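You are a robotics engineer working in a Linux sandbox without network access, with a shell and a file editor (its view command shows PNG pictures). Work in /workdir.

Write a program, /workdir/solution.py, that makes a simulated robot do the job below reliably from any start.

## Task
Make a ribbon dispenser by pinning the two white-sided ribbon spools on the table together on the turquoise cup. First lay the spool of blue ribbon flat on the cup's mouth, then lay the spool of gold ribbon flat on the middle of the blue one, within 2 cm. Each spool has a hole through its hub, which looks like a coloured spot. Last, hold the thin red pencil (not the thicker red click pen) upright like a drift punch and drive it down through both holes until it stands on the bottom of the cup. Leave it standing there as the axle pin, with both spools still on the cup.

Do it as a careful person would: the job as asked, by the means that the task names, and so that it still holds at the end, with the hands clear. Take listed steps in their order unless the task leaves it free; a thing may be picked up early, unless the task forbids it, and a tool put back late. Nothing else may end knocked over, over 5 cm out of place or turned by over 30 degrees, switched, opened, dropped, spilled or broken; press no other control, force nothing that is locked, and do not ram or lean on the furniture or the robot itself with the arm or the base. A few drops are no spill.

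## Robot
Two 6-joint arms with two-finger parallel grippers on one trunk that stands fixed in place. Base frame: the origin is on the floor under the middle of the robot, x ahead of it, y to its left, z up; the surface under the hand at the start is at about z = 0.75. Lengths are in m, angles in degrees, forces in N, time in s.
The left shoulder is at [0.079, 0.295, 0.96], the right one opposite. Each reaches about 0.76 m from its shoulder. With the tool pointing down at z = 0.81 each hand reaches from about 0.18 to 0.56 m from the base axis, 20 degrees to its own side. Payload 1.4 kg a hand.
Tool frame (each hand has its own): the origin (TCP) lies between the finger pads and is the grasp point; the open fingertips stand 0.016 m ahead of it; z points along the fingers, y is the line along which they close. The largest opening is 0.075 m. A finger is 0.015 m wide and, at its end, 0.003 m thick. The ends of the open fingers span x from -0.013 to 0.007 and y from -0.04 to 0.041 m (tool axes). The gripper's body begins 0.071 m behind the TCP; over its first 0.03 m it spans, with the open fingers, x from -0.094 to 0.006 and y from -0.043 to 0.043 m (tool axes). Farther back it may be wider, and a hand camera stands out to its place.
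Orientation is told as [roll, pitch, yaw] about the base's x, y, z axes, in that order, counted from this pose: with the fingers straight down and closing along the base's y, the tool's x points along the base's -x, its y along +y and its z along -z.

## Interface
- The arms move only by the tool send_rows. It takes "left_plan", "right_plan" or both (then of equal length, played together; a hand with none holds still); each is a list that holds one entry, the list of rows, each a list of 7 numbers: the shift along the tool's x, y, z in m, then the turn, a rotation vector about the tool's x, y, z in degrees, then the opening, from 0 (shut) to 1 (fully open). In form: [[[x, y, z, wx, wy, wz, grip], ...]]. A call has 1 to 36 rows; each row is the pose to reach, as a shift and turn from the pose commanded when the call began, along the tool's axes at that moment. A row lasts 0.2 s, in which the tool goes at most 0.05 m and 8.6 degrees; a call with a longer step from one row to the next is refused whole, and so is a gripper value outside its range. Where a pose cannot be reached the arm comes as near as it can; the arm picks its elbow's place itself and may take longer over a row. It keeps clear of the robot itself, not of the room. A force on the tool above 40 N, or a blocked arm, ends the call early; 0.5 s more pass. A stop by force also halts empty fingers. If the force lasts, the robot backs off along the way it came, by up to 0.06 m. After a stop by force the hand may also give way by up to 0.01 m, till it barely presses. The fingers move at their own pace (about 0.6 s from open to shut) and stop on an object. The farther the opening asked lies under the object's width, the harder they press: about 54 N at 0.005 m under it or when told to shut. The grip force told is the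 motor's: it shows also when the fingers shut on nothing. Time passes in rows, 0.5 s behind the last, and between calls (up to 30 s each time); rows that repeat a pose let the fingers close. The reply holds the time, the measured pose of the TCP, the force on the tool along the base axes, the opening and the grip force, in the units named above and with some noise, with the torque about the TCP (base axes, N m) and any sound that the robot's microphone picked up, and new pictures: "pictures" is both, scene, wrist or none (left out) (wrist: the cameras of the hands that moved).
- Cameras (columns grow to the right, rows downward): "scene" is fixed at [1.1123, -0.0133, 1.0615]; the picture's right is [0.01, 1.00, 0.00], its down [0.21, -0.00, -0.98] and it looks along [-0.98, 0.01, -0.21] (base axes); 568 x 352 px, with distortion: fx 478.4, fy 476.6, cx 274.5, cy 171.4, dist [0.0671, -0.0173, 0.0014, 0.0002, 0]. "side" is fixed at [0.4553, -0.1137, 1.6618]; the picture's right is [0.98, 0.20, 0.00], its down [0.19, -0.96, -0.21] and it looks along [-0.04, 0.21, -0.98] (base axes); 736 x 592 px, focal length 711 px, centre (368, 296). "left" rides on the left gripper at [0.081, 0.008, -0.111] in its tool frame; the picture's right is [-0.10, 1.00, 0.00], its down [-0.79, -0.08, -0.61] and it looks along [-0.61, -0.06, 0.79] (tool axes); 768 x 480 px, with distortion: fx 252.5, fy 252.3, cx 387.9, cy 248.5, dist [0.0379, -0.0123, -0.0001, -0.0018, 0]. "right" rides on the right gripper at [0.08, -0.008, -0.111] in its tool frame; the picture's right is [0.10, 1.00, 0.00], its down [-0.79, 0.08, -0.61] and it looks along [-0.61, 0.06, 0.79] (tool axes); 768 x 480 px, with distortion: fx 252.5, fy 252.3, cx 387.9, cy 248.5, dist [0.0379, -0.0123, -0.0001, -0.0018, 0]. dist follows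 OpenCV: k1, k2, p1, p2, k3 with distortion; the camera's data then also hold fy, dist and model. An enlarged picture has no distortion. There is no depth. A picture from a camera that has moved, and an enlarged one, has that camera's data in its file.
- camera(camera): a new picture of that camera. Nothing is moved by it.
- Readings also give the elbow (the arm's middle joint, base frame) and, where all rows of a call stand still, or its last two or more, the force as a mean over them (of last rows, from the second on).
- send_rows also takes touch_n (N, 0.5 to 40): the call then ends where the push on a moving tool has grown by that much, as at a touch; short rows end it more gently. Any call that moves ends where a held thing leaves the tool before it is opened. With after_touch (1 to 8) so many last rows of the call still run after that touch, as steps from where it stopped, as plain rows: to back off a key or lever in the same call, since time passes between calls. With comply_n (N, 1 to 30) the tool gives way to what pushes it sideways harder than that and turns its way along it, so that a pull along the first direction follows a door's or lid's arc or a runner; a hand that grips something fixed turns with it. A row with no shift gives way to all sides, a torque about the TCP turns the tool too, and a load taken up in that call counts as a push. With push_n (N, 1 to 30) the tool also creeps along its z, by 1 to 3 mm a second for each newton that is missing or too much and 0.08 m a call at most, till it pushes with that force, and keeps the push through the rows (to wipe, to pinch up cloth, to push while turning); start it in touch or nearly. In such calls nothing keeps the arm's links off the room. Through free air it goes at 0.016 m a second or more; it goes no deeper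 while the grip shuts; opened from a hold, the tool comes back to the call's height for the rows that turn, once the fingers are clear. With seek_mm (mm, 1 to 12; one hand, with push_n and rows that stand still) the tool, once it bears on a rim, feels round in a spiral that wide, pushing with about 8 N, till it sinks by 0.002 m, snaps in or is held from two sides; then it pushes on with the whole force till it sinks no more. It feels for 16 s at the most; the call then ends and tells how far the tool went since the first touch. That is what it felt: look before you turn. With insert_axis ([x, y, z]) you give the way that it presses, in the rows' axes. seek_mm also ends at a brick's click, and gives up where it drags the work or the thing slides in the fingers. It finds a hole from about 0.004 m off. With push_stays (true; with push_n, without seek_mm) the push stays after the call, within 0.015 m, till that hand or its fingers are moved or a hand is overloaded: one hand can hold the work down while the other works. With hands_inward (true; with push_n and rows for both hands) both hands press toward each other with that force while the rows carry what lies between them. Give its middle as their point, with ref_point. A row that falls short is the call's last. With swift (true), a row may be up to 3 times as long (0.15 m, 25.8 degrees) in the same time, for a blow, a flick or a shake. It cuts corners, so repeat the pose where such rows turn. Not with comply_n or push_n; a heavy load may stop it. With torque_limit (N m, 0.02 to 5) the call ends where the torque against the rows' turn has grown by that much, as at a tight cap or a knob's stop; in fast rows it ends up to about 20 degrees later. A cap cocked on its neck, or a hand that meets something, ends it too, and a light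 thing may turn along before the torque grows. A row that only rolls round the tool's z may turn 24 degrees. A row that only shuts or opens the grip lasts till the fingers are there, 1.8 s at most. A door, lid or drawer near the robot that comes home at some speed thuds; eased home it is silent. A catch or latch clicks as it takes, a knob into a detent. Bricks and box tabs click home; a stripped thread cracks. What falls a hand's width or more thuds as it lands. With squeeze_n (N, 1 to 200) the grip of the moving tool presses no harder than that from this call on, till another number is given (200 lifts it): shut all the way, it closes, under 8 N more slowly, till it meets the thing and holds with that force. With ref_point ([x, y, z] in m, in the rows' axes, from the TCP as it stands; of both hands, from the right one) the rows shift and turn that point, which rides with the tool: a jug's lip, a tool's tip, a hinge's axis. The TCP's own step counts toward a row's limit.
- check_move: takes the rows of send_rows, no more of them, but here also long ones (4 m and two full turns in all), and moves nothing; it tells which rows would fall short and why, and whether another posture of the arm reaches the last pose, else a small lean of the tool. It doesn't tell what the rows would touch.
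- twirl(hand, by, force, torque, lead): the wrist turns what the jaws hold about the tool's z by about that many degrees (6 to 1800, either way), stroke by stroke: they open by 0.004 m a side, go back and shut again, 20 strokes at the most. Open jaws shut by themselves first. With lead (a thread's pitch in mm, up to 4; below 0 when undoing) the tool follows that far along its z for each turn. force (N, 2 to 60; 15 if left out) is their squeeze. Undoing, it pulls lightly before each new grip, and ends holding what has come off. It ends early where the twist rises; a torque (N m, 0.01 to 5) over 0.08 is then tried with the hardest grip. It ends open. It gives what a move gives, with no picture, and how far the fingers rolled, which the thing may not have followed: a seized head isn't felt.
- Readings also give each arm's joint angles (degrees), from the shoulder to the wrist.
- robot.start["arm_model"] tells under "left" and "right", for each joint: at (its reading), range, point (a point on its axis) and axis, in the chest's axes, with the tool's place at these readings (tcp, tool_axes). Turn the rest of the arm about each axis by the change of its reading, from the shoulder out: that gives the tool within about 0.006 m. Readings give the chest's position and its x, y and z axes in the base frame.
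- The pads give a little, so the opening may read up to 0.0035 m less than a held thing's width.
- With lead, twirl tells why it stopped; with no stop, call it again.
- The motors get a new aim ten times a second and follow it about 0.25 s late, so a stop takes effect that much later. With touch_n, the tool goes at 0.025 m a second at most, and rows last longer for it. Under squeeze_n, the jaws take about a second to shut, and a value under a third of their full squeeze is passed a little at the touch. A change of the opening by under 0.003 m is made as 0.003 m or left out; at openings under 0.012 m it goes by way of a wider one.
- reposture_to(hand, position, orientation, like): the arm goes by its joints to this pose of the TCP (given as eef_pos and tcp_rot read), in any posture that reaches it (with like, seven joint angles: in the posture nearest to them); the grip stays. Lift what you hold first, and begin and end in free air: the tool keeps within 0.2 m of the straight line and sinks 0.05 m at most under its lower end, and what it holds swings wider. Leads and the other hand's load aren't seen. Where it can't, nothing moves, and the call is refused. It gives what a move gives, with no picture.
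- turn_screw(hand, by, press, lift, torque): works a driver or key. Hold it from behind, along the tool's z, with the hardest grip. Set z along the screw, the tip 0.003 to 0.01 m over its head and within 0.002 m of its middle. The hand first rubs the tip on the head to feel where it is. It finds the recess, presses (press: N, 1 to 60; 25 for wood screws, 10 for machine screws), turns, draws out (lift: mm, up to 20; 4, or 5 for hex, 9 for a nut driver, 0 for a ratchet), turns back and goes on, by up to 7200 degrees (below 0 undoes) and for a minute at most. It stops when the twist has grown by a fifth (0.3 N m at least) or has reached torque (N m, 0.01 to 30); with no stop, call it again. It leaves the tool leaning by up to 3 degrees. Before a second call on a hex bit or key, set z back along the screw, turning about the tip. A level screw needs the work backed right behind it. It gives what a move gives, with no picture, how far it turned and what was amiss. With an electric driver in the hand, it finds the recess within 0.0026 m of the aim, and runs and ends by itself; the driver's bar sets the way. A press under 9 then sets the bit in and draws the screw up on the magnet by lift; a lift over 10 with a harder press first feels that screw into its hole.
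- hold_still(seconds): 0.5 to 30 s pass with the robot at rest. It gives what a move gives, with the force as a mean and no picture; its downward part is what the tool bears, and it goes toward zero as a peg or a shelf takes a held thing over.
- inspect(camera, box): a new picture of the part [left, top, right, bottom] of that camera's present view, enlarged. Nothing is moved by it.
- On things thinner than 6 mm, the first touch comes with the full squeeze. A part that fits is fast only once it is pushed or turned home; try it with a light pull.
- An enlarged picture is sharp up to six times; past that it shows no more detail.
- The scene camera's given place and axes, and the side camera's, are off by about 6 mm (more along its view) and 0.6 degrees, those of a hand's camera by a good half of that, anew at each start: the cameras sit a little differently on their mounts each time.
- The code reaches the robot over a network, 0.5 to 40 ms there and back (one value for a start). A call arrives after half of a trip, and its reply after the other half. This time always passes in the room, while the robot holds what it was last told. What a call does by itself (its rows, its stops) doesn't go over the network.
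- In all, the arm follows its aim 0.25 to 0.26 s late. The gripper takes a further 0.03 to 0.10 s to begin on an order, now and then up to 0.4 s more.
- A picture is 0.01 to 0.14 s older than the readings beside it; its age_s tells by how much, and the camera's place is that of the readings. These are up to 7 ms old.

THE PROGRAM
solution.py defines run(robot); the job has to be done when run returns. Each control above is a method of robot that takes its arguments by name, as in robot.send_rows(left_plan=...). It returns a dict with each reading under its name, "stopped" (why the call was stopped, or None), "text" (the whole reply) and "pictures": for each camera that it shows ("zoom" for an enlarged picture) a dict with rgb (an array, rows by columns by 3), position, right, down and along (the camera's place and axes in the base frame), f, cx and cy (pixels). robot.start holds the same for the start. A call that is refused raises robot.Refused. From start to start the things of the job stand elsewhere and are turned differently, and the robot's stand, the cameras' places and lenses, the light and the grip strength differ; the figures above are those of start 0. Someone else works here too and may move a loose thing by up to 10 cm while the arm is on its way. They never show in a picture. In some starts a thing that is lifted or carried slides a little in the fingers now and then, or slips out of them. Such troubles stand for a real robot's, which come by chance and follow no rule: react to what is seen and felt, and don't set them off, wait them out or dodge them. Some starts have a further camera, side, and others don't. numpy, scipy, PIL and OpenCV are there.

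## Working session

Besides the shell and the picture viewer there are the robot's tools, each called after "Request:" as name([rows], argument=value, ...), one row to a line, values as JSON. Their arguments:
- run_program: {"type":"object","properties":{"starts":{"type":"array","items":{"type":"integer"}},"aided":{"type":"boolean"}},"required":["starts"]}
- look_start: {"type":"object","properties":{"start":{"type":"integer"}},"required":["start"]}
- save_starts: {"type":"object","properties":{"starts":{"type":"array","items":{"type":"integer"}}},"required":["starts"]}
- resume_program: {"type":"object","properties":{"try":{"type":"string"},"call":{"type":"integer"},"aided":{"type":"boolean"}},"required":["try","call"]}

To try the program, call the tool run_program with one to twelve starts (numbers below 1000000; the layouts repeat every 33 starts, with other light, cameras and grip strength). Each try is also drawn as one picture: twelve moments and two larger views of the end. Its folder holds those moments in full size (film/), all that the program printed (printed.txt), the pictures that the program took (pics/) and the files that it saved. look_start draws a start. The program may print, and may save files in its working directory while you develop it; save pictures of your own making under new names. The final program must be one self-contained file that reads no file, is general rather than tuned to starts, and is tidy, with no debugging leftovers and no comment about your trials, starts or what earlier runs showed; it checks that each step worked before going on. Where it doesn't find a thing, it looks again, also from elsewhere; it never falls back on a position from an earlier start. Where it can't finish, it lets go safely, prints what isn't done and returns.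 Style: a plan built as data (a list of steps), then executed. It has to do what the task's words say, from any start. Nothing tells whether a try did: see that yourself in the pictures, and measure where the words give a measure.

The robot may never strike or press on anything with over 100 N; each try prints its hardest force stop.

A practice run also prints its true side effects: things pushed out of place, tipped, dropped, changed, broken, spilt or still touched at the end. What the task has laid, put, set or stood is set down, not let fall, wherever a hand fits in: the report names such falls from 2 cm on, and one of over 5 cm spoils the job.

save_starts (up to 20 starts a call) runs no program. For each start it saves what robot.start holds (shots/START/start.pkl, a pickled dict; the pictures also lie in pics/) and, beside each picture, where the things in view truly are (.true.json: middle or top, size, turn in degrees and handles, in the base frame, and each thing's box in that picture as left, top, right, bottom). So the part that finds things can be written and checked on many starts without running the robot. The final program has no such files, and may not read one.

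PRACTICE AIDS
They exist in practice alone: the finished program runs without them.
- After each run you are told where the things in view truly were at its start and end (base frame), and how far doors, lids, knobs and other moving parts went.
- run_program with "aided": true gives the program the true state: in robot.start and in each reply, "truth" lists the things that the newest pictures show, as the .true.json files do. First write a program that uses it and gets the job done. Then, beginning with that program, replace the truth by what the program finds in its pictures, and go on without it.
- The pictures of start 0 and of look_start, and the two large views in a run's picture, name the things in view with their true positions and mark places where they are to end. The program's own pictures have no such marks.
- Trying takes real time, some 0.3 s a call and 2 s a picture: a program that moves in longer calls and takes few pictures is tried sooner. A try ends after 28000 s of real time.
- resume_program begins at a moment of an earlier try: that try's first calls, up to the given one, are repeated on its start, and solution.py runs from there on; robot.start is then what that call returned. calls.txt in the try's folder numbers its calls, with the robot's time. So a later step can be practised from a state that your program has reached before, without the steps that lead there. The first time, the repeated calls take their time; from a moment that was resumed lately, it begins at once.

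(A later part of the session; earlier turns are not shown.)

Request:
run_program(starts=[0])

```text
start 0: the program crashed; ended at 24 s after 14 calls; force stops 0; side effects: none; picture: runs/010_start0/film.png
truly, at the start (base frame, m): blue ribbon spool middle [0.416, 0.178, 0.768], turned 170.0 degrees; brush water cup middle [0.488, 0.023, 0.799], turned -161.0 degrees; gold ribbon spool middle [0.555, 0.146, 0.768], turned 3.0 degrees; pencil middle [0.501, -0.12, 0.76], turned -90.0 degrees; water cup top [0.488, 0.023, 0.76], turned -161.0 degrees; purple tasselled tag middle [0.46, 0.305, 0.832], turned -90.0 degrees; teal album cover middle [0.429, 0.342, 0.818], turned to -0.0 degrees (shut 0.0, open 150.0); winter mini album middle [0.466, 0.333, 0.821], turned -90.0 degrees; pocket album page middle [0.461, 0.3, 0.807], turned to 0.0 degrees (shut 0.0, open 120.0); lilac vellum scrap middle [0.386, 0.293, 0.756], its own corners [[0.365, 0.313, 0.756], [0.379, 0.284, 0.756], [0.405, 0.267, 0.756], [0.393, 0.307, 0.756]], 100% lying open; pale blue album page middle [0.494, 0.297, 0.813], turned to 0.0 degrees (shut 0.0, open 120.0); blue album back cover middle [0.507, 0.268, 0.814], turned to 0.0 degrees (shut 0.0, open 120.0); thick yarn strands middle [0.51, 0.345, 0.848], turned to -0.0 degrees (shut 0.0, open 170.0); silver yarn wrap middle [0.529, 0.339, 0.86], turned to 0.0 degrees (shut 0.0, open 170.0); round album tag middle [0.456, 0.379, 0.802], turned to 0.0 degrees (shut 0.0, open 150.0); long yarn tassel middle [0.531, 0.333, 0.83], turned to -0.0 degrees (shut 0.0, open 190.0)
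truly, at the end (base frame, m): blue ribbon spool middle [0.416, 0.178, 0.768], turned 170.0 degrees; brush water cup middle [0.488, 0.023, 0.799], turned -161.0 degrees; gold ribbon spool middle [0.555, 0.146, 0.768], turned 3.0 degrees; pencil middle [0.501, -0.12, 0.76], turned -90.0 degrees; water cup top [0.488, 0.023, 0.76], turned -161.0 degrees; blue album back cover middle [0.507, 0.268, 0.814], turned to 0.0 degrees (shut 0.0, open 120.0); silver yarn wrap middle [0.529, 0.339, 0.86], turned to 0.0 degrees (shut 0.0, open 170.0); purple tasselled tag middle [0.46, 0.305, 0.832], turned -90.0 degrees; pale blue album page middle [0.494, 0.297, 0.813], turned to 0.0 degrees (shut 0.0, open 120.0); thick yarn strands middle [0.51, 0.345, 0.848], turned to -0.0 degrees (shut 0.0, open 170.0); upper yarn knot middle [0.54, 0.356, 0.86], turned to 0.0 degrees (shut 0.0, open 190.0); pocket album page middle [0.461, 0.3, 0.807], turned to 0.0 degrees (shut 0.0, open 120.0); long yarn tassel middle [0.531, 0.333, 0.83], turned to -0.0 degrees (shut 0.0, open 190.0); winter mini album middle [0.466, 0.333, 0.821], turned -90.0 degrees; teal album cover middle [0.429, 0.342, 0.818], turned to -0.0 degrees (shut 0.0, open 150.0); sheer ribbon end middle [0.559, 0.366, 0.835], its own corners [[0.558, 0.364, 0.856], [0.57, 0.371, 0.818], [0.559, 0.367, 0.815], [0.548, 0.362, 0.852]], 20% lying open
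truly, parts that move: teal album cover turns from 0 (shut) to 150 (open) degrees: -0 at the start, -0 to -0 on the way, -0 at the end; pocket album page turns from 0 (shut) to 120 (open) degrees: 0 at the start, 0 to 0 on the way, 0 at the end; pale blue album page turns from 0 (shut) to 120 (open) degrees: 0 at the start, 0 to 0 on the way, 0 at the end; blue album back cover turns from 0 (shut) to 120 (open) degrees: 0 at the start, 0 to 0 on the way, 0 at the end; thick yarn strands turns from 0 (shut) to 170 (open) degrees: -0 at the start, -0 to -0 on the way, -0 at the end; silver yarn wrap turns from 0 (shut) to 170 (open) degrees: 0 at the start, 0 to 0 on the way, 0 at the end; round album tag turns from 0 (shut) to 150 (open) degrees: 0 at the start, 0 to 0 on the way, 0 at the end; long yarn tassel turns from 0 (shut) to 190 (open) degrees: -0 at the start, -0 to -0 on the way, -0 at the end
  File "solution.py", line 1477, in run
    step.action(job, step.thing, step.support)
    ~~~~~~~~~~~^^^^^^^^^^^^^^^^^^^^^^^^^^^^^^^
  File "solution.py", line 1275, in lay_spool
    move = job.fetch(name, things[support].at + SPOOL_H * UP, ('cup', support))
  File "solution.py", line 1230, in fetch
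    move = choose_move(self.table, name, goal, supports)
  File "solution.py", line 1500, in g
    try: r=f(*a,**k)
           ~^^^^^^^^
  File "solution.py", line 943, in choose_move
    puts = {} if goal is None else options(table, grips, goal, DIRECTIONS, supports, is_pencil)
                                   ~~~~~~~^^^^^^^^^^^^^^^^^^^^^^^^^^^^^^^^^^^^^^^^^^^^^^^^^^^^^
  File "solution.py", line 902, in options
    scores = rate(table, hand, grip, at, directions, ignore, upright)
  File "solution.py", line 889, in rate
    clear = table.clearance(hand, q[:, reachable], PENCIL_OPENING if is_pencil else FULL_OPENING,
            ~~~~~~~~~~~~~~~^^^^^^^^^^^^^^^^^^^^^^^^^^^^^^^^^^^^^^^^^^^^^^^^^^^^^^^^^^^^^^^^^^^^^^
                            ignore=(grip.name, *ignore), near_table=True).min(0)
                            ^^^^^^^^^^^^^^^^^^^^^^^^^^^^^^^^^^^^^^^^^^^^^
  File "solution.py", line 818, in clearance
    centres, radii, low = hand.balls(q, opening, load)
                          ~~~~~~~~~~^^^^^^^^^^^^^^^^^^
  File "solution.py", line 573, in balls
    elbow, pitch, wrist, axes = arm_joints(self.side, q + self.offset)
                                ~~~~~~~~~~^^^^^^^^^^^^^^^^^^^^^^^^^^^^
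  File "solution.py", line 74, in arm_joints
    at_elbow = ARM_BASE[side] + SHOULDER_OUT * along(heading) + link(shoulder, [0, 0, UPPER_ARM])
                                                                ~~~~^^^^^^^^^^^^^^^^^^^^^^^^^^^^^
  File "solution.py", line 72, in link
    return turned(rot('ZY', np.stack([heading, angle], -1)), v)
                  ~~~^^^^^^^^^^^^^^^^^^^^^^^^^^^^^^^^^^^^^^
  File "solution.py", line 40, in rot
    return Rotation.from_euler(axes, angles, degrees=True).as_matrix()
           ~~~~~~~~~~~~~~~~~~~^^^^^^^^^^^^^^^^^^^^^^^^^^^^
  File "scipy/spatial/transform/_rotation.pyx", line 1428, in scipy.spatial.transform._rotation.Rotation.from_euler
  File "scipy/spatial/transform/_rotation.pyx", line 541, in scipy.spatial.transform._rotation._format_angles
ValueError: Expected `angles` to be at most 2-dimensional with width equal to number of axes specified, got (6, 7, 2) for shape
```

```bash
cd /workdir; ls; cat mk.sh; wc -l src/*.py dev/*.py
```

```text
dev
mk.sh
pics
runs
shots
solution.py
src
start0
view
#!/bin/bash
cd /workdir; if [ "$1" = final ]; then cat src/*.py > solution.py; else cat src/*.py dev/dbg.py > solution.py; fi
   139 src/a_head.py
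   132 src/b_view.py
   223 src/c_find.py
   183 src/d_hand.py
   153 src/e_table.py
   169 src/f_plan.py
   250 src/g_job.py
   237 src/h_steps.py
    92 dev/al.py
    14 dev/an1.py
    31 dev/an2.py
    29 dev/an3.py
    26 dev/an4.py
    14 dev/chk.py
    17 dev/common.py
    14 dev/data.py
    34 dev/dbg.py
    20 dev/e1.py
    31 dev/e2.py
    83 dev/e3.py
    12 dev/e5.py
    43 dev/explib.py
    38 dev/kin.py
    16 dev/kin0.py
    12 dev/lib.py
    13 dev/mont.py
   124 dev/old_view.py
    23 dev/reach.py
    14 dev/t1.py
    17 dev/t2.py
    14 dev/t3.py
    18 dev/t4.py
    17 dev/t5.py
    16 dev/t6.py
    12 dev/t7.py
    13 dev/t8.py
    11 dev/table.py
    85 dev/vis0.py
  2389 total
```

```bash
cd /workdir; cat src/a_head.py src/b_view.py
```

```text
"""Stack two ribbon spools on a cup and pin them there with a pencil.

All poses are in the base frame, in metres and degrees. The joint readings are a few degrees off, so each
arm is calibrated from what its camera sees, and every close move is measured again in the hand's own picture.
"""
from collections import namedtuple

import cv2
import numpy as np
from scipy.ndimage import distance_transform_edt, map_coordinates
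from scipy.optimize import least_squares
from scipy.spatial.transform import Rotation

# The things of the job.
TABLE_Z = .756
WORK_LOW, WORK_HIGH = np.array([.2, -.45, TABLE_Z]), np.array([.8, .5, .92])
SPOOL_R, SPOOL_H, HUB_R, FLANGE = .036, .024, .0108, .0015
RIBBON_R = {'blue': .030, 'gold': .035}
CUP_R, CUP_FOOT_R, CUP_WALL, CUP_H, CUP_FLOOR = .036, .028, .002, .085, .004
PENCIL_LENGTH, PENCIL_R, PENCIL_CAP, PENCIL_PAINT = .172, .004, .023, .133

# The arms. Joint order: heading, shoulder, elbow, wrist pitch, wrist yaw, roll.
ARM_BASE = {'left': np.array([.06, .3, .96]), 'right': np.array([.06, -.3, .96])}
SHOULDER_OUT, UPPER_ARM, FOREARM, WRIST_LINK = .02, .264, np.array([.245, 0, .06]), .074
WRIST_TO_TCP = np.array([.044, 0, .1663])
JOINT_LOW = np.array([-148., -88, 22, -87, -87, -117])
JOINT_HIGH = np.array([148., 117, 174, 87, 87, 117])
FULL_OPENING = .075
UP = np.array([0., 0., 1.])
FINGERS_DOWN = np.diag([-1., 1., -1.])


# ---------------------------------------------------------------- geometry

def unit(v):
    return v / np.linalg.norm(v, axis=-1, keepdims=True)


def rot(axes, angles):
    return Rotation.from_euler(axes, angles, degrees=True).as_matrix()


def rotvec(matrix):
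    return Rotation.from_matrix(matrix).as_rotvec(degrees=True)


def turned(matrix, v):
    return (matrix @ np.asarray(v)[..., None])[..., 0]


def along(heading):
    """The level unit vector of a heading."""
    angle = np.radians(heading)
    return np.stack([np.cos(angle), np.sin(angle), 0 * angle], -1)


def heading_of(v):
    return np.degrees(np.arctan2(v[..., 1], v[..., 0]))


def leaning(heading, lean):
    """Tool axes with the fingers leaning from straight down toward a heading, the camera trailing."""
    return rot('ZY', np.stack(np.broadcast_arrays(heading, -np.asarray(lean)), -1)) @ FINGERS_DOWN


def arm_joints(side, q):
    """Places of the elbow, the wrist's pitch joint and the wrist's centre, and the tool's axes."""
    heading, shoulder, elbow, pitch, yaw, roll = np.moveaxis(np.asarray(q, float), -1, 0)
    pitch = shoulder + elbow + pitch - 180

    def link(angle, v):
        return turned(rot('ZY', np.stack([heading, angle], -1)), v)

    at_elbow = ARM_BASE[side] + SHOULDER_OUT * along(heading) + link(shoulder, [0, 0, UPPER_ARM])
    at_pitch = at_elbow + link(shoulder + elbow - 90, FOREARM)
    at_wrist = at_pitch + link(pitch, [0, 0, -WRIST_LINK])
    axes = rot('ZY', np.stack([heading, pitch], -1)) @ rot('XZ', np.stack([yaw, roll], -1)) @ FINGERS_DOWN
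    return at_elbow, at_pitch, at_wrist, axes


def forward(side, q):
    _, _, wrist, axes = arm_joints(side, q)
    return wrist + axes @ WRIST_TO_TCP, axes


def inverse(side, position, axes):
    """Joint angles for one or many tool poses; NaN where out of reach."""
    wrist = position - axes @ WRIST_TO_TCP - ARM_BASE[side]
    heading = np.arctan2(wrist[..., 1], wrist[..., 0])
    cos, sin = np.cos(heading)[..., None], np.sin(heading)[..., None]
    m = axes @ FINGERS_DOWN
    out, across, up = cos * m[..., 0, :] + sin * m[..., 1, :], cos * m[..., 1, :] - sin * m[..., 0, :], m[..., 2, :]
    pitch = np.arctan2(out[..., 2], up[..., 2])
    yaw = -np.arcsin(np.clip(across[..., 2], -1, 1))
    roll = np.arctan2(across[..., 0], across[..., 1])
    x = np.hypot(wrist[..., 0], wrist[..., 1]) - SHOULDER_OUT + WRIST_LINK * np.sin(pitch)
    z = wrist[..., 2] + WRIST_LINK * np.cos(pitch)
    forearm = np.linalg.norm(FOREARM)
    with np.errstate(invalid='ignore'):
        bend = np.arccos((x * x + z * z - UPPER_ARM ** 2 - forearm ** 2) / (2 * UPPER_ARM * forearm))
    shoulder = np.arctan2(x, z) - np.arctan2(forearm * np.sin(bend), UPPER_ARM + forearm * np.cos(bend))
    elbow = bend + np.arctan2(FOREARM[2], FOREARM[0])
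    return np.degrees(np.stack([heading, shoulder, elbow, pitch + np.pi - shoulder - elbow, yaw, roll], -1))


def joint_room(q):
    """Degrees left to the nearest joint limit."""
    return np.nan_to_num(np.minimum(q - JOINT_LOW, JOINT_HIGH - q).min(-1), nan=-90.)


def frame_about(axis):
    first = unit(np.cross([.01, 1, .01], axis))
    return np.array([first, np.cross(axis, first), axis]).T


def ring(centre, radius, count=24):
    return centre + radius * along(np.linspace(0, 360, count, endpoint=False))


def angle_between(a, b):
    return np.degrees(np.arctan2(np.linalg.norm(np.cross(a, b)), a @ b))


def turn_between(a, b):
    """The shortest rotation that takes direction a to direction b."""
    return Rotation.from_rotvec(unit(np.cross(a, b) + 1e-12) * angle_between(a, b), degrees=True).as_matrix()


def level_distance(a, b):
    return np.linalg.norm((a - b)[..., :2], axis=-1)


def polyline(corners, spacing):
    corners = np.array(corners, float)
    run = np.r_[0, np.cumsum(np.linalg.norm(np.diff(corners, axis=0), axis=1))]
    at = np.linspace(0, run[-1], int(run[-1] / spacing) + 2)
    return np.stack([np.interp(at, run, column) for column in corners.T], -1)


# ---------------------------------------------------------------- pictures

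def picture_pose(picture):
    axes = np.array([picture['right'], picture['down'], picture['along']]).T
    return np.array(picture['position'], float), Rotation.from_matrix(axes).as_matrix()


class View:
    """A picture with its lens and the best known pose of its camera."""

    def __init__(self, picture, pose=None):
        self.origin, self.axes = pose or picture_pose(picture)
        self.focal = np.array([picture['f'], picture.get('fy', picture['f'])])
        self.centre = np.array([picture['cx'], picture['cy']])
        self.dist = np.array(picture.get('dist', np.zeros(5)), float)
        self.rgb = cv2.GaussianBlur(np.float32(picture['rgb']), (0, 0), .7)
        self.lab = cv2.cvtColor(self.rgb / 255, cv2.COLOR_RGB2Lab) * np.float32([1, 2, 2])
        self.size = np.array(self.rgb.shape[1::-1])
        self.usable = np.pad(np.ones(self.size[::-1] - 6, np.uint8), 3)

    def pixels(self, points):
        local = (points - self.origin) @ self.axes
        depth = np.maximum(local[..., 2], 1e-4)
        x, y = local[..., 0] / depth, local[..., 1] / depth
        k1, k2, p1, p2, k3 = self.dist
        r = np.minimum(x * x + y * y, 4)
        gain = 1 + r * (k1 + r * (k2 + r * k3))
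        bent = np.stack([x * gain + 2 * p1 * x * y + p2 * (r + 2 * x * x),
                         y * gain + 2 * p2 * x * y + p1 * (r + 2 * y * y)], -1)
        return np.clip(bent * self.focal + self.centre, -1e4, 1e4)

    def rays(self, pixels):
        matrix = np.array([[self.focal[0], 0, self.centre[0]], [0, self.focal[1], self.centre[1]], [0, 0, 1]])
        flat = cv2.undistortPoints(np.array(pixels, float).reshape(-1, 1, 2), matrix, self.dist)[:, 0]
        return unit(np.c_[flat, np.ones(len(flat))] @ self.axes.T).reshape(np.shape(pixels)[:-1] + (3,))

    def hide(self, points):
        """Leave out the part of the picture that something in front, given by its outline, covers."""
        hull = cv2.convexHull(np.int32(self.pixels(points)))
        cv2.fillConvexPoly(self.usable, hull, 0)
        cv2.polylines(self.usable, [hull], True, 0, 5)

    def shows(self, pixels):
        column, row = np.moveaxis(np.int32(np.clip(pixels + .5, 0, self.size - 1)), -1, 0)
        return self.usable[row, column] > 0

    def scale(self, point):
        """Pixels per metre at a point."""
        return self.focal[0] / max((point - self.origin) @ self.axes[:, 2], .02)


def sample(image, pixels):
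    grid = np.float32(pixels).reshape(-1, pixels.shape[-2], 2)
    values = cv2.remap(image, grid, None, cv2.INTER_LINEAR, borderMode=cv2.BORDER_REPLICATE)
    return values.reshape(pixels.shape[:-1] + image.shape[2:])


def colour_steps(view, pixels, normals, reach, clear):
    """Where the strongest colour steps lie along each normal, and how clear they are, from 0 to 1."""
    places = np.arange(-reach - 2, reach + 2.01, .5)
    lines = pixels[:, None] + places[:, None] * normals[:, None]
    aside = normals[:, None, ::-1] * [1.5, -1.5]
    profile = np.mean([sample(view.lab, lines + shift) for shift in (-aside, 0, aside)], 0)
    step = np.linalg.norm(profile[:, 4:] - profile[:, :-4], axis=2) * view.shows(lines[:, 2:-2])
    before, middle, after = step[:, :-2], step[:, 1:-1], step[:, 2:]
    peaks = middle * (middle >= after) * (middle > before)
    places = places[3:-3] + .25 * np.clip((before - after) / np.minimum(before - 2 * middle + after, -1e-6), -1, 1)
    best = np.argsort(-peaks, axis=1)[:, :7]
    peaks = np.take_along_axis(peaks, best, 1)
    return np.take_along_axis(places, best, 1).T, (peaks ** 2 / (peaks ** 2 + clear ** 2)).T


def align(view, points, tangents, pivot, motions, clear=3.5):
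    """The small rigid motion that lays a shape's edges onto the colour steps of a picture.

    Each row of `motions` is a likely shift and turn about the pivot; their best mix is bred from random ones.
    Returns the shift, the rotation, and how well each visible edge point agrees.
    """
    inside = view.shows(view.pixels(points))
    if inside.mean() < .25:
        return np.zeros(3), np.eye(3), np.zeros(1)
    points, tangents = points[inside], tangents[inside]
    pixels = view.pixels(points)
    normals = unit(view.pixels(points + 1e-4 * tangents) - pixels + 1e-9)[:, ::-1] * [1, -1]
    nudged = points + .01 * (motions[:, None, :3] + np.cross(np.radians(motions[:, None, 3:]), points - pivot))
    rates = 100 * np.sum((view.pixels(nudged) - pixels) * normals, 2)
    reach = np.clip(np.ceil(2.2 * np.linalg.norm(rates, axis=0).max()), 4, 90)
    places, clearness = np.float32(colour_steps(view, pixels, normals, reach, clear))

    def agreement(mixes, width):
        miss = (np.float32(mixes @ rates)[:, None] - places) / np.float32(width)
        return (clearness / (1 + miss * miss)).max(1)

    random = np.random.default_rng(0)
    mixes = random.normal(size=(400, len(motions)))
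    for _ in range(14):
        spread = np.std(mixes @ rates, axis=0).mean()
        score = agreement(mixes, max(.7, .2 * spread)).mean(1) - .002 * (mixes ** 2).sum(1)
        best = mixes[np.argsort(-score)[:30]]
        if spread < .12:
            break
        parents = best[random.integers([[15], [30], [30]], size=(3, 190))]
        mixes = np.r_[best[:10], parents[0] + .6 * (parents[1] - parents[2])]
    mix = best[:5].mean(0)
    motion = mix @ motions
    return (motion[:3], Rotation.from_rotvec(motion[3:], degrees=True).as_matrix(),
            agreement(mix[None], max(1, .0003 * view.scale(pivot)))[0])


def find_mount(picture, mount):
    """How clearly the open fingers show, and the hand camera's pose in the tool frame according to them."""
    outlines = [[(.004, .0375, .016), (-.004, .0375, .016), (-.0075, .0375, .0135), (-.0153, .0375, .005),
                 (-.0192, .0375, .0006), (-.0283, .0375, -.0145), (-.034, .0375, -.0235)],
                [(.006, .0401, .014), (.006, .0444, -.0105), (.006, .0455, -.0135), (.006, .059, -.046)]]
    edges = [polyline(outline, .001) * [1, side, 1] for side in (-1, 1) for outline in outlines]
    points, tangents = np.concatenate(edges), np.concatenate([unit(np.gradient(edge, axis=0)) for edge in edges])
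    view = View(picture, mount)
    for share in (1, .4):
        motions = share * np.diag([.003, .003, .003, .35, .35, .35])
        shift, turn, agreeing = align(view, points, tangents, view.origin, motions, clear=10)
        view.origin, view.axes = view.origin - turn.T @ shift, turn.T @ view.axes
    return min(half.mean() for half in np.array_split(agreeing, 2)), (view.origin, view.axes)


def box_around(view, points, most=4):
    """The part of a picture, in its own proportions, that holds some points with a margin."""
    pixels = np.clip(view.pixels(points), 0, view.size)
    share = np.clip(((pixels.max(0) - pixels.min(0) + 36) / view.size).max(), 1 / most, 1)
    corner = np.clip((pixels.max(0) + pixels.min(0) - share * view.size) / 2, 0, (1 - share) * view.size)
    return [int(value) for value in np.r_[corner, corner + share * view.size]]
```

```bash
cd /workdir; cat src/c_find.py
```

```text
# ---------------------------------------------------------------- finding things

# `at` is the middle of the top, or the pencil's eraser end; `axis` points up, or toward the pencil's tip.
Thing = namedtuple('Thing', 'at axis quality', defaults=[1.])
# A turned body: edge rings and wall ends as (depth, radius), and flat rings that block the view as (depth, in, out).
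Body = namedtuple('Body', 'rings wall covers')


def spool_body(ribbon):
    low = SPOOL_H - FLANGE
    rings = [(0, SPOOL_R), (FLANGE, SPOOL_R), (low, ribbon), (low, SPOOL_R), (SPOOL_H, SPOOL_R),
             (0, HUB_R), (FLANGE, HUB_R)]
    covers = [(0, HUB_R, SPOOL_R), (FLANGE, HUB_R, SPOOL_R), (low, 0, SPOOL_R)]
    covers += [(depth, 0, ribbon) for depth in np.linspace(2 * FLANGE, low - FLANGE, 8)]
    return Body(rings, [(FLANGE, ribbon), (low, ribbon)], covers)


def cup_body():
    covers = [(share * CUP_H, 0, CUP_R + share * (CUP_FOOT_R - CUP_R)) for share in np.linspace(.02, .98, 25)]
    wall = [(0, CUP_R), (CUP_H, CUP_FOOT_R)]
    return Body(wall + [(0, CUP_R - CUP_WALL)], wall, covers)


BODIES = {'blue': spool_body(RIBBON_R['blue']), 'gold': spool_body(RIBBON_R['gold']), 'cup': cup_body()}


def outline(name, thing):
    """Points whose convex hull is the thing."""
    frame = frame_about(thing.axis)
    if name == 'pencil':
        rings = [ring(0, PENCIL_R, 6), ring(PENCIL_LENGTH * UP, PENCIL_R, 6)]
    else:
        rings = [ring(-depth * UP, radius) for depth, radius in BODIES[name].rings]
    return thing.at + np.concatenate(rings) @ frame.T


def body_edges(body, top, axis, eye):
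    """Points on those edges of a body that can be seen from the eye, and the edges' directions there."""
    frame = frame_about(axis)
    eye = (eye - top) @ frame
    points, tangents = [], []
    for depth, radius in body.rings:
        angles = np.linspace(0, 360, int(1800 * radius) + 16, endpoint=False)
        points.append(radius * along(angles) - depth * UP)
        tangents.append(along(angles + 90))
    (high, high_radius), (low, low_radius) = body.wall
    grazing = (high_radius - (eye[2] + high) * (low_radius - high_radius) / (low - high)) / np.hypot(*eye[:2])
    for sense in (-1, 1) if grazing < 1 else ():
        out = along(heading_of(eye) + sense * np.degrees(np.arccos(grazing)))
        side = np.linspace(high_radius * out - high * UP, low_radius * out - low * UP, int(600 * (low - high)))
        points.append(side)
        tangents.append(unit(np.gradient(side, axis=0)))
    points, tangents = np.concatenate(points), np.concatenate(tangents)
    depth, inner, outer = np.array(body.covers).T
    share = (-depth - points[:, 2:]) / (eye[2] - points[:, 2:] + 1e-9)
    crossing = np.linalg.norm(points[:, None, :2] + share[..., None] * (eye - points)[:, None, :2], axis=2)
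    seen = ~((share > 1e-4) & (share < 1) & (crossing > inner) & (crossing < outer - 5e-5)).any(1)
    return top + points[seen] @ frame.T, tangents[seen] @ frame.T


def fit_body(view, body, guess, aside=.005, deep=.005, tilt=2.):
    """Refine a spool's or cup's pose; the guess may be off by so much across and along the line of sight."""
    top, axis = guess.at, guess.axis
    for share in (1, .3):
        motions = np.zeros((5, 6))
        motions[:3, :3] = (frame_about(unit(top - view.origin)) * [aside, aside, deep]).T
        motions[3:, 3:] = frame_about(axis).T[:2] * tilt
        shift, turn, agreeing = align(view, *body_edges(body, top, axis, view.origin), top, share * motions)
        top, axis = top + shift, turn @ axis
    return Thing(top, axis, agreeing.mean())


def hub_spots(view):
    """Blue or gold ovals in white surroundings, as (colour, middle pixel, outline pixels)."""
    spots, colour, darkest = [], view.rgb + 4, view.rgb.min(2)
    for level in (20, 30, 42, 55, 70, 90, 110, 135, 155, 175, 195):
        for contour in cv2.findContours(np.uint8(darkest < level), cv2.RETR_LIST, cv2.CHAIN_APPROX_NONE)[0]:
            moments = cv2.moments(contour) if 10 < len(contour) < 500 else {'m00': 0}
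            area = moments['m00']
            if area < 10:
                continue
            middle = np.array([moments['m10'], moments['m01']]) / area
            sizes, axes = np.linalg.eigh([[moments['mu20'], moments['mu11']], [moments['mu11'], moments['mu02']]])
            radii = 2 * np.sqrt(np.maximum(sizes, 0) / area)
            if area < .96 * np.pi * radii.prod() or radii[0] < .15 * radii[1]:
                continue
            oval = (ring(0, 1)[:, :2] * (radii + .5)) @ axes.T
            core = np.median(sample(colour, middle + .5 * oval), 0)
            face = sample(colour, middle + np.concatenate([size * oval for size in (1.6, 2, 2.4)]))
            white = np.median(face, 0)
            shade = np.log(face / white)
            even = np.mean((np.ptp(shade, axis=1) < .15) & (np.abs(shade.mean(1)) < .4))
            if even < .6 or white.min() < 45 or np.ptp(np.log(white)) > .45:
                continue
            red, green, blue = np.log(core / white)
            is_blue = blue - red > .1 and red < -.15 and green - red < .8 * (blue - red)
            is_gold = green - blue > .2 and red - green < .3 and red > -1.1
            if is_blue or is_gold:
                off_middle = abs(np.log(2 * level / (core.min() + white.min())))
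                spots.append((off_middle, 'blue' if is_blue else 'gold', middle, middle + oval))
    spots = [spot[1:] for spot in sorted(spots, key=lambda spot: spot[0])]
    return [spot for i, spot in enumerate(spots) if all(np.linalg.norm(spot[1] - s[1]) > 4 for s in spots[:i])]


def find_spools(view):
    found = {}
    for name, middle, oval in hub_spots(view):
        ray = view.rays(middle)
        distance = HUB_R / np.arccos(view.rays(oval) @ ray).max()
        if distance < .8:
            spool = fit_body(view, BODIES[name], Thing(view.origin + distance * ray, UP), .0015, .06 * distance, 3)
            if spool.quality > (found[name].quality if name in found else .5) and within_work(spool.at):
                found[name] = spool
    return found


def within_work(point):
    return np.all((point > WORK_LOW - .03) & (point < WORK_HIGH + .03))


def table_grid(spacing, height=TABLE_Z):
    xs, ys = (np.arange(low, high, spacing) for low, high in zip(WORK_LOW[:2], WORK_HIGH[:2]))
    return np.stack(np.broadcast_arrays(xs[:, None], ys, height), -1)


def mat_colour(view):
    """The colour of the pale mat that the things stand on."""
    pixels = view.pixels(table_grid(.01).reshape(-1, 3))
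    colours = sample(view.rgb, pixels[view.shows(pixels)]) + 4 if view.shows(pixels).any() else np.full((1, 3), 128.)
    palest = colours[colours.min(1) >= np.quantile(colours.min(1), .8)]
    return np.median(palest, 0)


def find_cup(view):
    """The cup, starting from where its shape best covers turquoise."""
    red, green, blue = np.moveaxis(np.log((view.rgb + 4) / mat_colour(view)), -1, 0)
    turquoise = np.float32((green - red > np.where(green < -.5, .03, .1)) & (np.abs(blue - green + .05) < .25))
    spots = table_grid(.008).reshape(-1, 3)
    pixels = view.pixels(spots + CUP_H / 2 * UP)
    spots = spots[view.shows(pixels) & (sample(turquoise, pixels) > .5)]
    if not len(spots):
        return {}

    def covering(levels, margin):
        points = [ring(share * CUP_H * UP, CUP_FOOT_R + share * (CUP_R - CUP_FOOT_R) + margin, 12) for share in levels]
        return sample(turquoise, view.pixels(spots[:, None] + np.concatenate(points))).mean(1)

    score = covering([.1, .4, .7, .95], -.004) - .5 * covering([-.15, .5, 1.15], .025)
    found = {}
    for _ in range(2):
        best = score.argmax()
        if score[best] < .35:
            break
        cup = fit_body(view, BODIES['cup'], Thing(spots[best] + CUP_H * UP, UP), .005, .012, 2.5)
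        if cup.quality > (found['cup'].quality if found else .58):
            found['cup'] = cup
        score[np.linalg.norm(spots - spots[best], axis=1) < .06] = 0
    return found


def red_stripes(view, plane, shortest=.03):
    """Thin straight red stripes on a plane, given as a grid of points 1 mm apart: (end, end, width) of each."""
    pixels = view.pixels(plane)
    red, green, blue = np.moveaxis(np.log(sample(view.rgb, pixels) + 8), -1, 0)
    redness = np.float32(np.maximum(red - green - np.abs(green - blue), 0) * view.shows(pixels))
    ridge = cv2.morphologyEx(redness, cv2.MORPH_TOPHAT, np.ones((21, 21), np.uint8))
    strong = (ridge > .16) & (ridge > .4 * cv2.dilate(ridge, np.ones((13, 13), np.uint8)))
    _, labels, stats, _ = cv2.connectedComponentsWithStats(cv2.dilate(np.uint8(strong), np.ones((3, 3), np.uint8)))
    stripes = []
    for label in 1 + np.flatnonzero(stats[1:, cv2.CC_STAT_AREA] > 5000 * shortest):
        member = (labels == label) & strong
        points = plane[member]
        line = cv2.fitLine(np.float32(points * 1000), cv2.DIST_HUBER, 0, .01, .01)[:, 0]
        direction, middle = np.float64(line[:3]), line[3:] / 1000.
        run = (points - middle) @ direction
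        low, high = np.quantile(run, [.005, .995])
        stray = np.linalg.norm(points - middle - run[:, None] * direction, axis=1)
        if high - low > shortest and np.quantile(stray, .9) < .007 and np.median(ridge[member]) > .25:
            stripes.append((middle + low * direction, middle + high * direction, 1e-6 * len(points) / (high - low)))
    return stripes


def find_pencil(view):
    """The lying pencil: a thin red shaft of the right length, with a grey ferrule at one end and wood at the other."""
    for first, second, width in red_stripes(view, table_grid(.001, TABLE_Z + PENCIL_R)):
        length, axis, middle = np.linalg.norm(second - first), unit(second - first), (first + second) / 2
        slant = np.linalg.norm(np.cross(unit(middle - view.origin), axis)) / abs(unit(middle - view.origin)[2])
        if abs(length / PENCIL_PAINT - 1) > .12 or not .004 < width < (.008 + 1.2 / view.scale(middle)) * slant:
            continue
        beyond = np.linspace(.003, .008, 6)[:, None] * axis
        ends = np.log(np.median(sample(view.rgb, view.pixels(np.array([first - beyond, second + beyond]))), 1) + 8)
        warmer = (ends[1, 0] - ends[1, 2]) - (ends[0, 0] - ends[0, 2])
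        if abs(warmer) > .15:
            axis = axis * np.sign(warmer)
            return {'pencil': Thing(middle - (PENCIL_PAINT / 2 + PENCIL_CAP) * axis, axis)}
    return {}


def plane_grid(origin, first, first_range, second, second_range):
    firsts, seconds = np.arange(*first_range, .001), np.arange(*second_range, .001)
    return origin + firsts[:, None, None] * first + seconds[:, None] * second


def refine_pencil(view, pencil):
    """The lying pencil from a close view that may show only part of its shaft; None if it is not about there."""
    plane = plane_grid(pencil.at, pencil.axis, (-.02, .19), np.cross(UP, pencil.axis), (-.03, .03))
    for ends in red_stripes(view, plane):
        first, second = sorted(ends[:2], key=lambda end: end @ pencil.axis)
        axis = unit(second - first)
        if angle_between(axis, pencil.axis) < 12:
            run = (pencil.at - first) @ axis
            return Thing(first + axis * (-PENCIL_CAP if abs(run + PENCIL_CAP) < .012 else run), axis)
    return None


def upright_shaft(view, hub, shortest):
    """The lower and upper end of the red shaft over a hub, on the upright plane there that faces the camera."""
    plane = plane_grid(hub, unit(np.cross(UP, hub - view.origin)), (-.05, .05), UP, (-.015, .16))
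    shafts = [sorted(ends[:2], key=lambda end: end[2]) for ends in red_stripes(view, plane, shortest)]
    shafts = [(low, high) for low, high in shafts if angle_between(high - low, UP) < 30]
    return max(shafts, key=lambda ends: ends[1][2] - ends[0][2] - level_distance(ends[0], hub), default=None)
```

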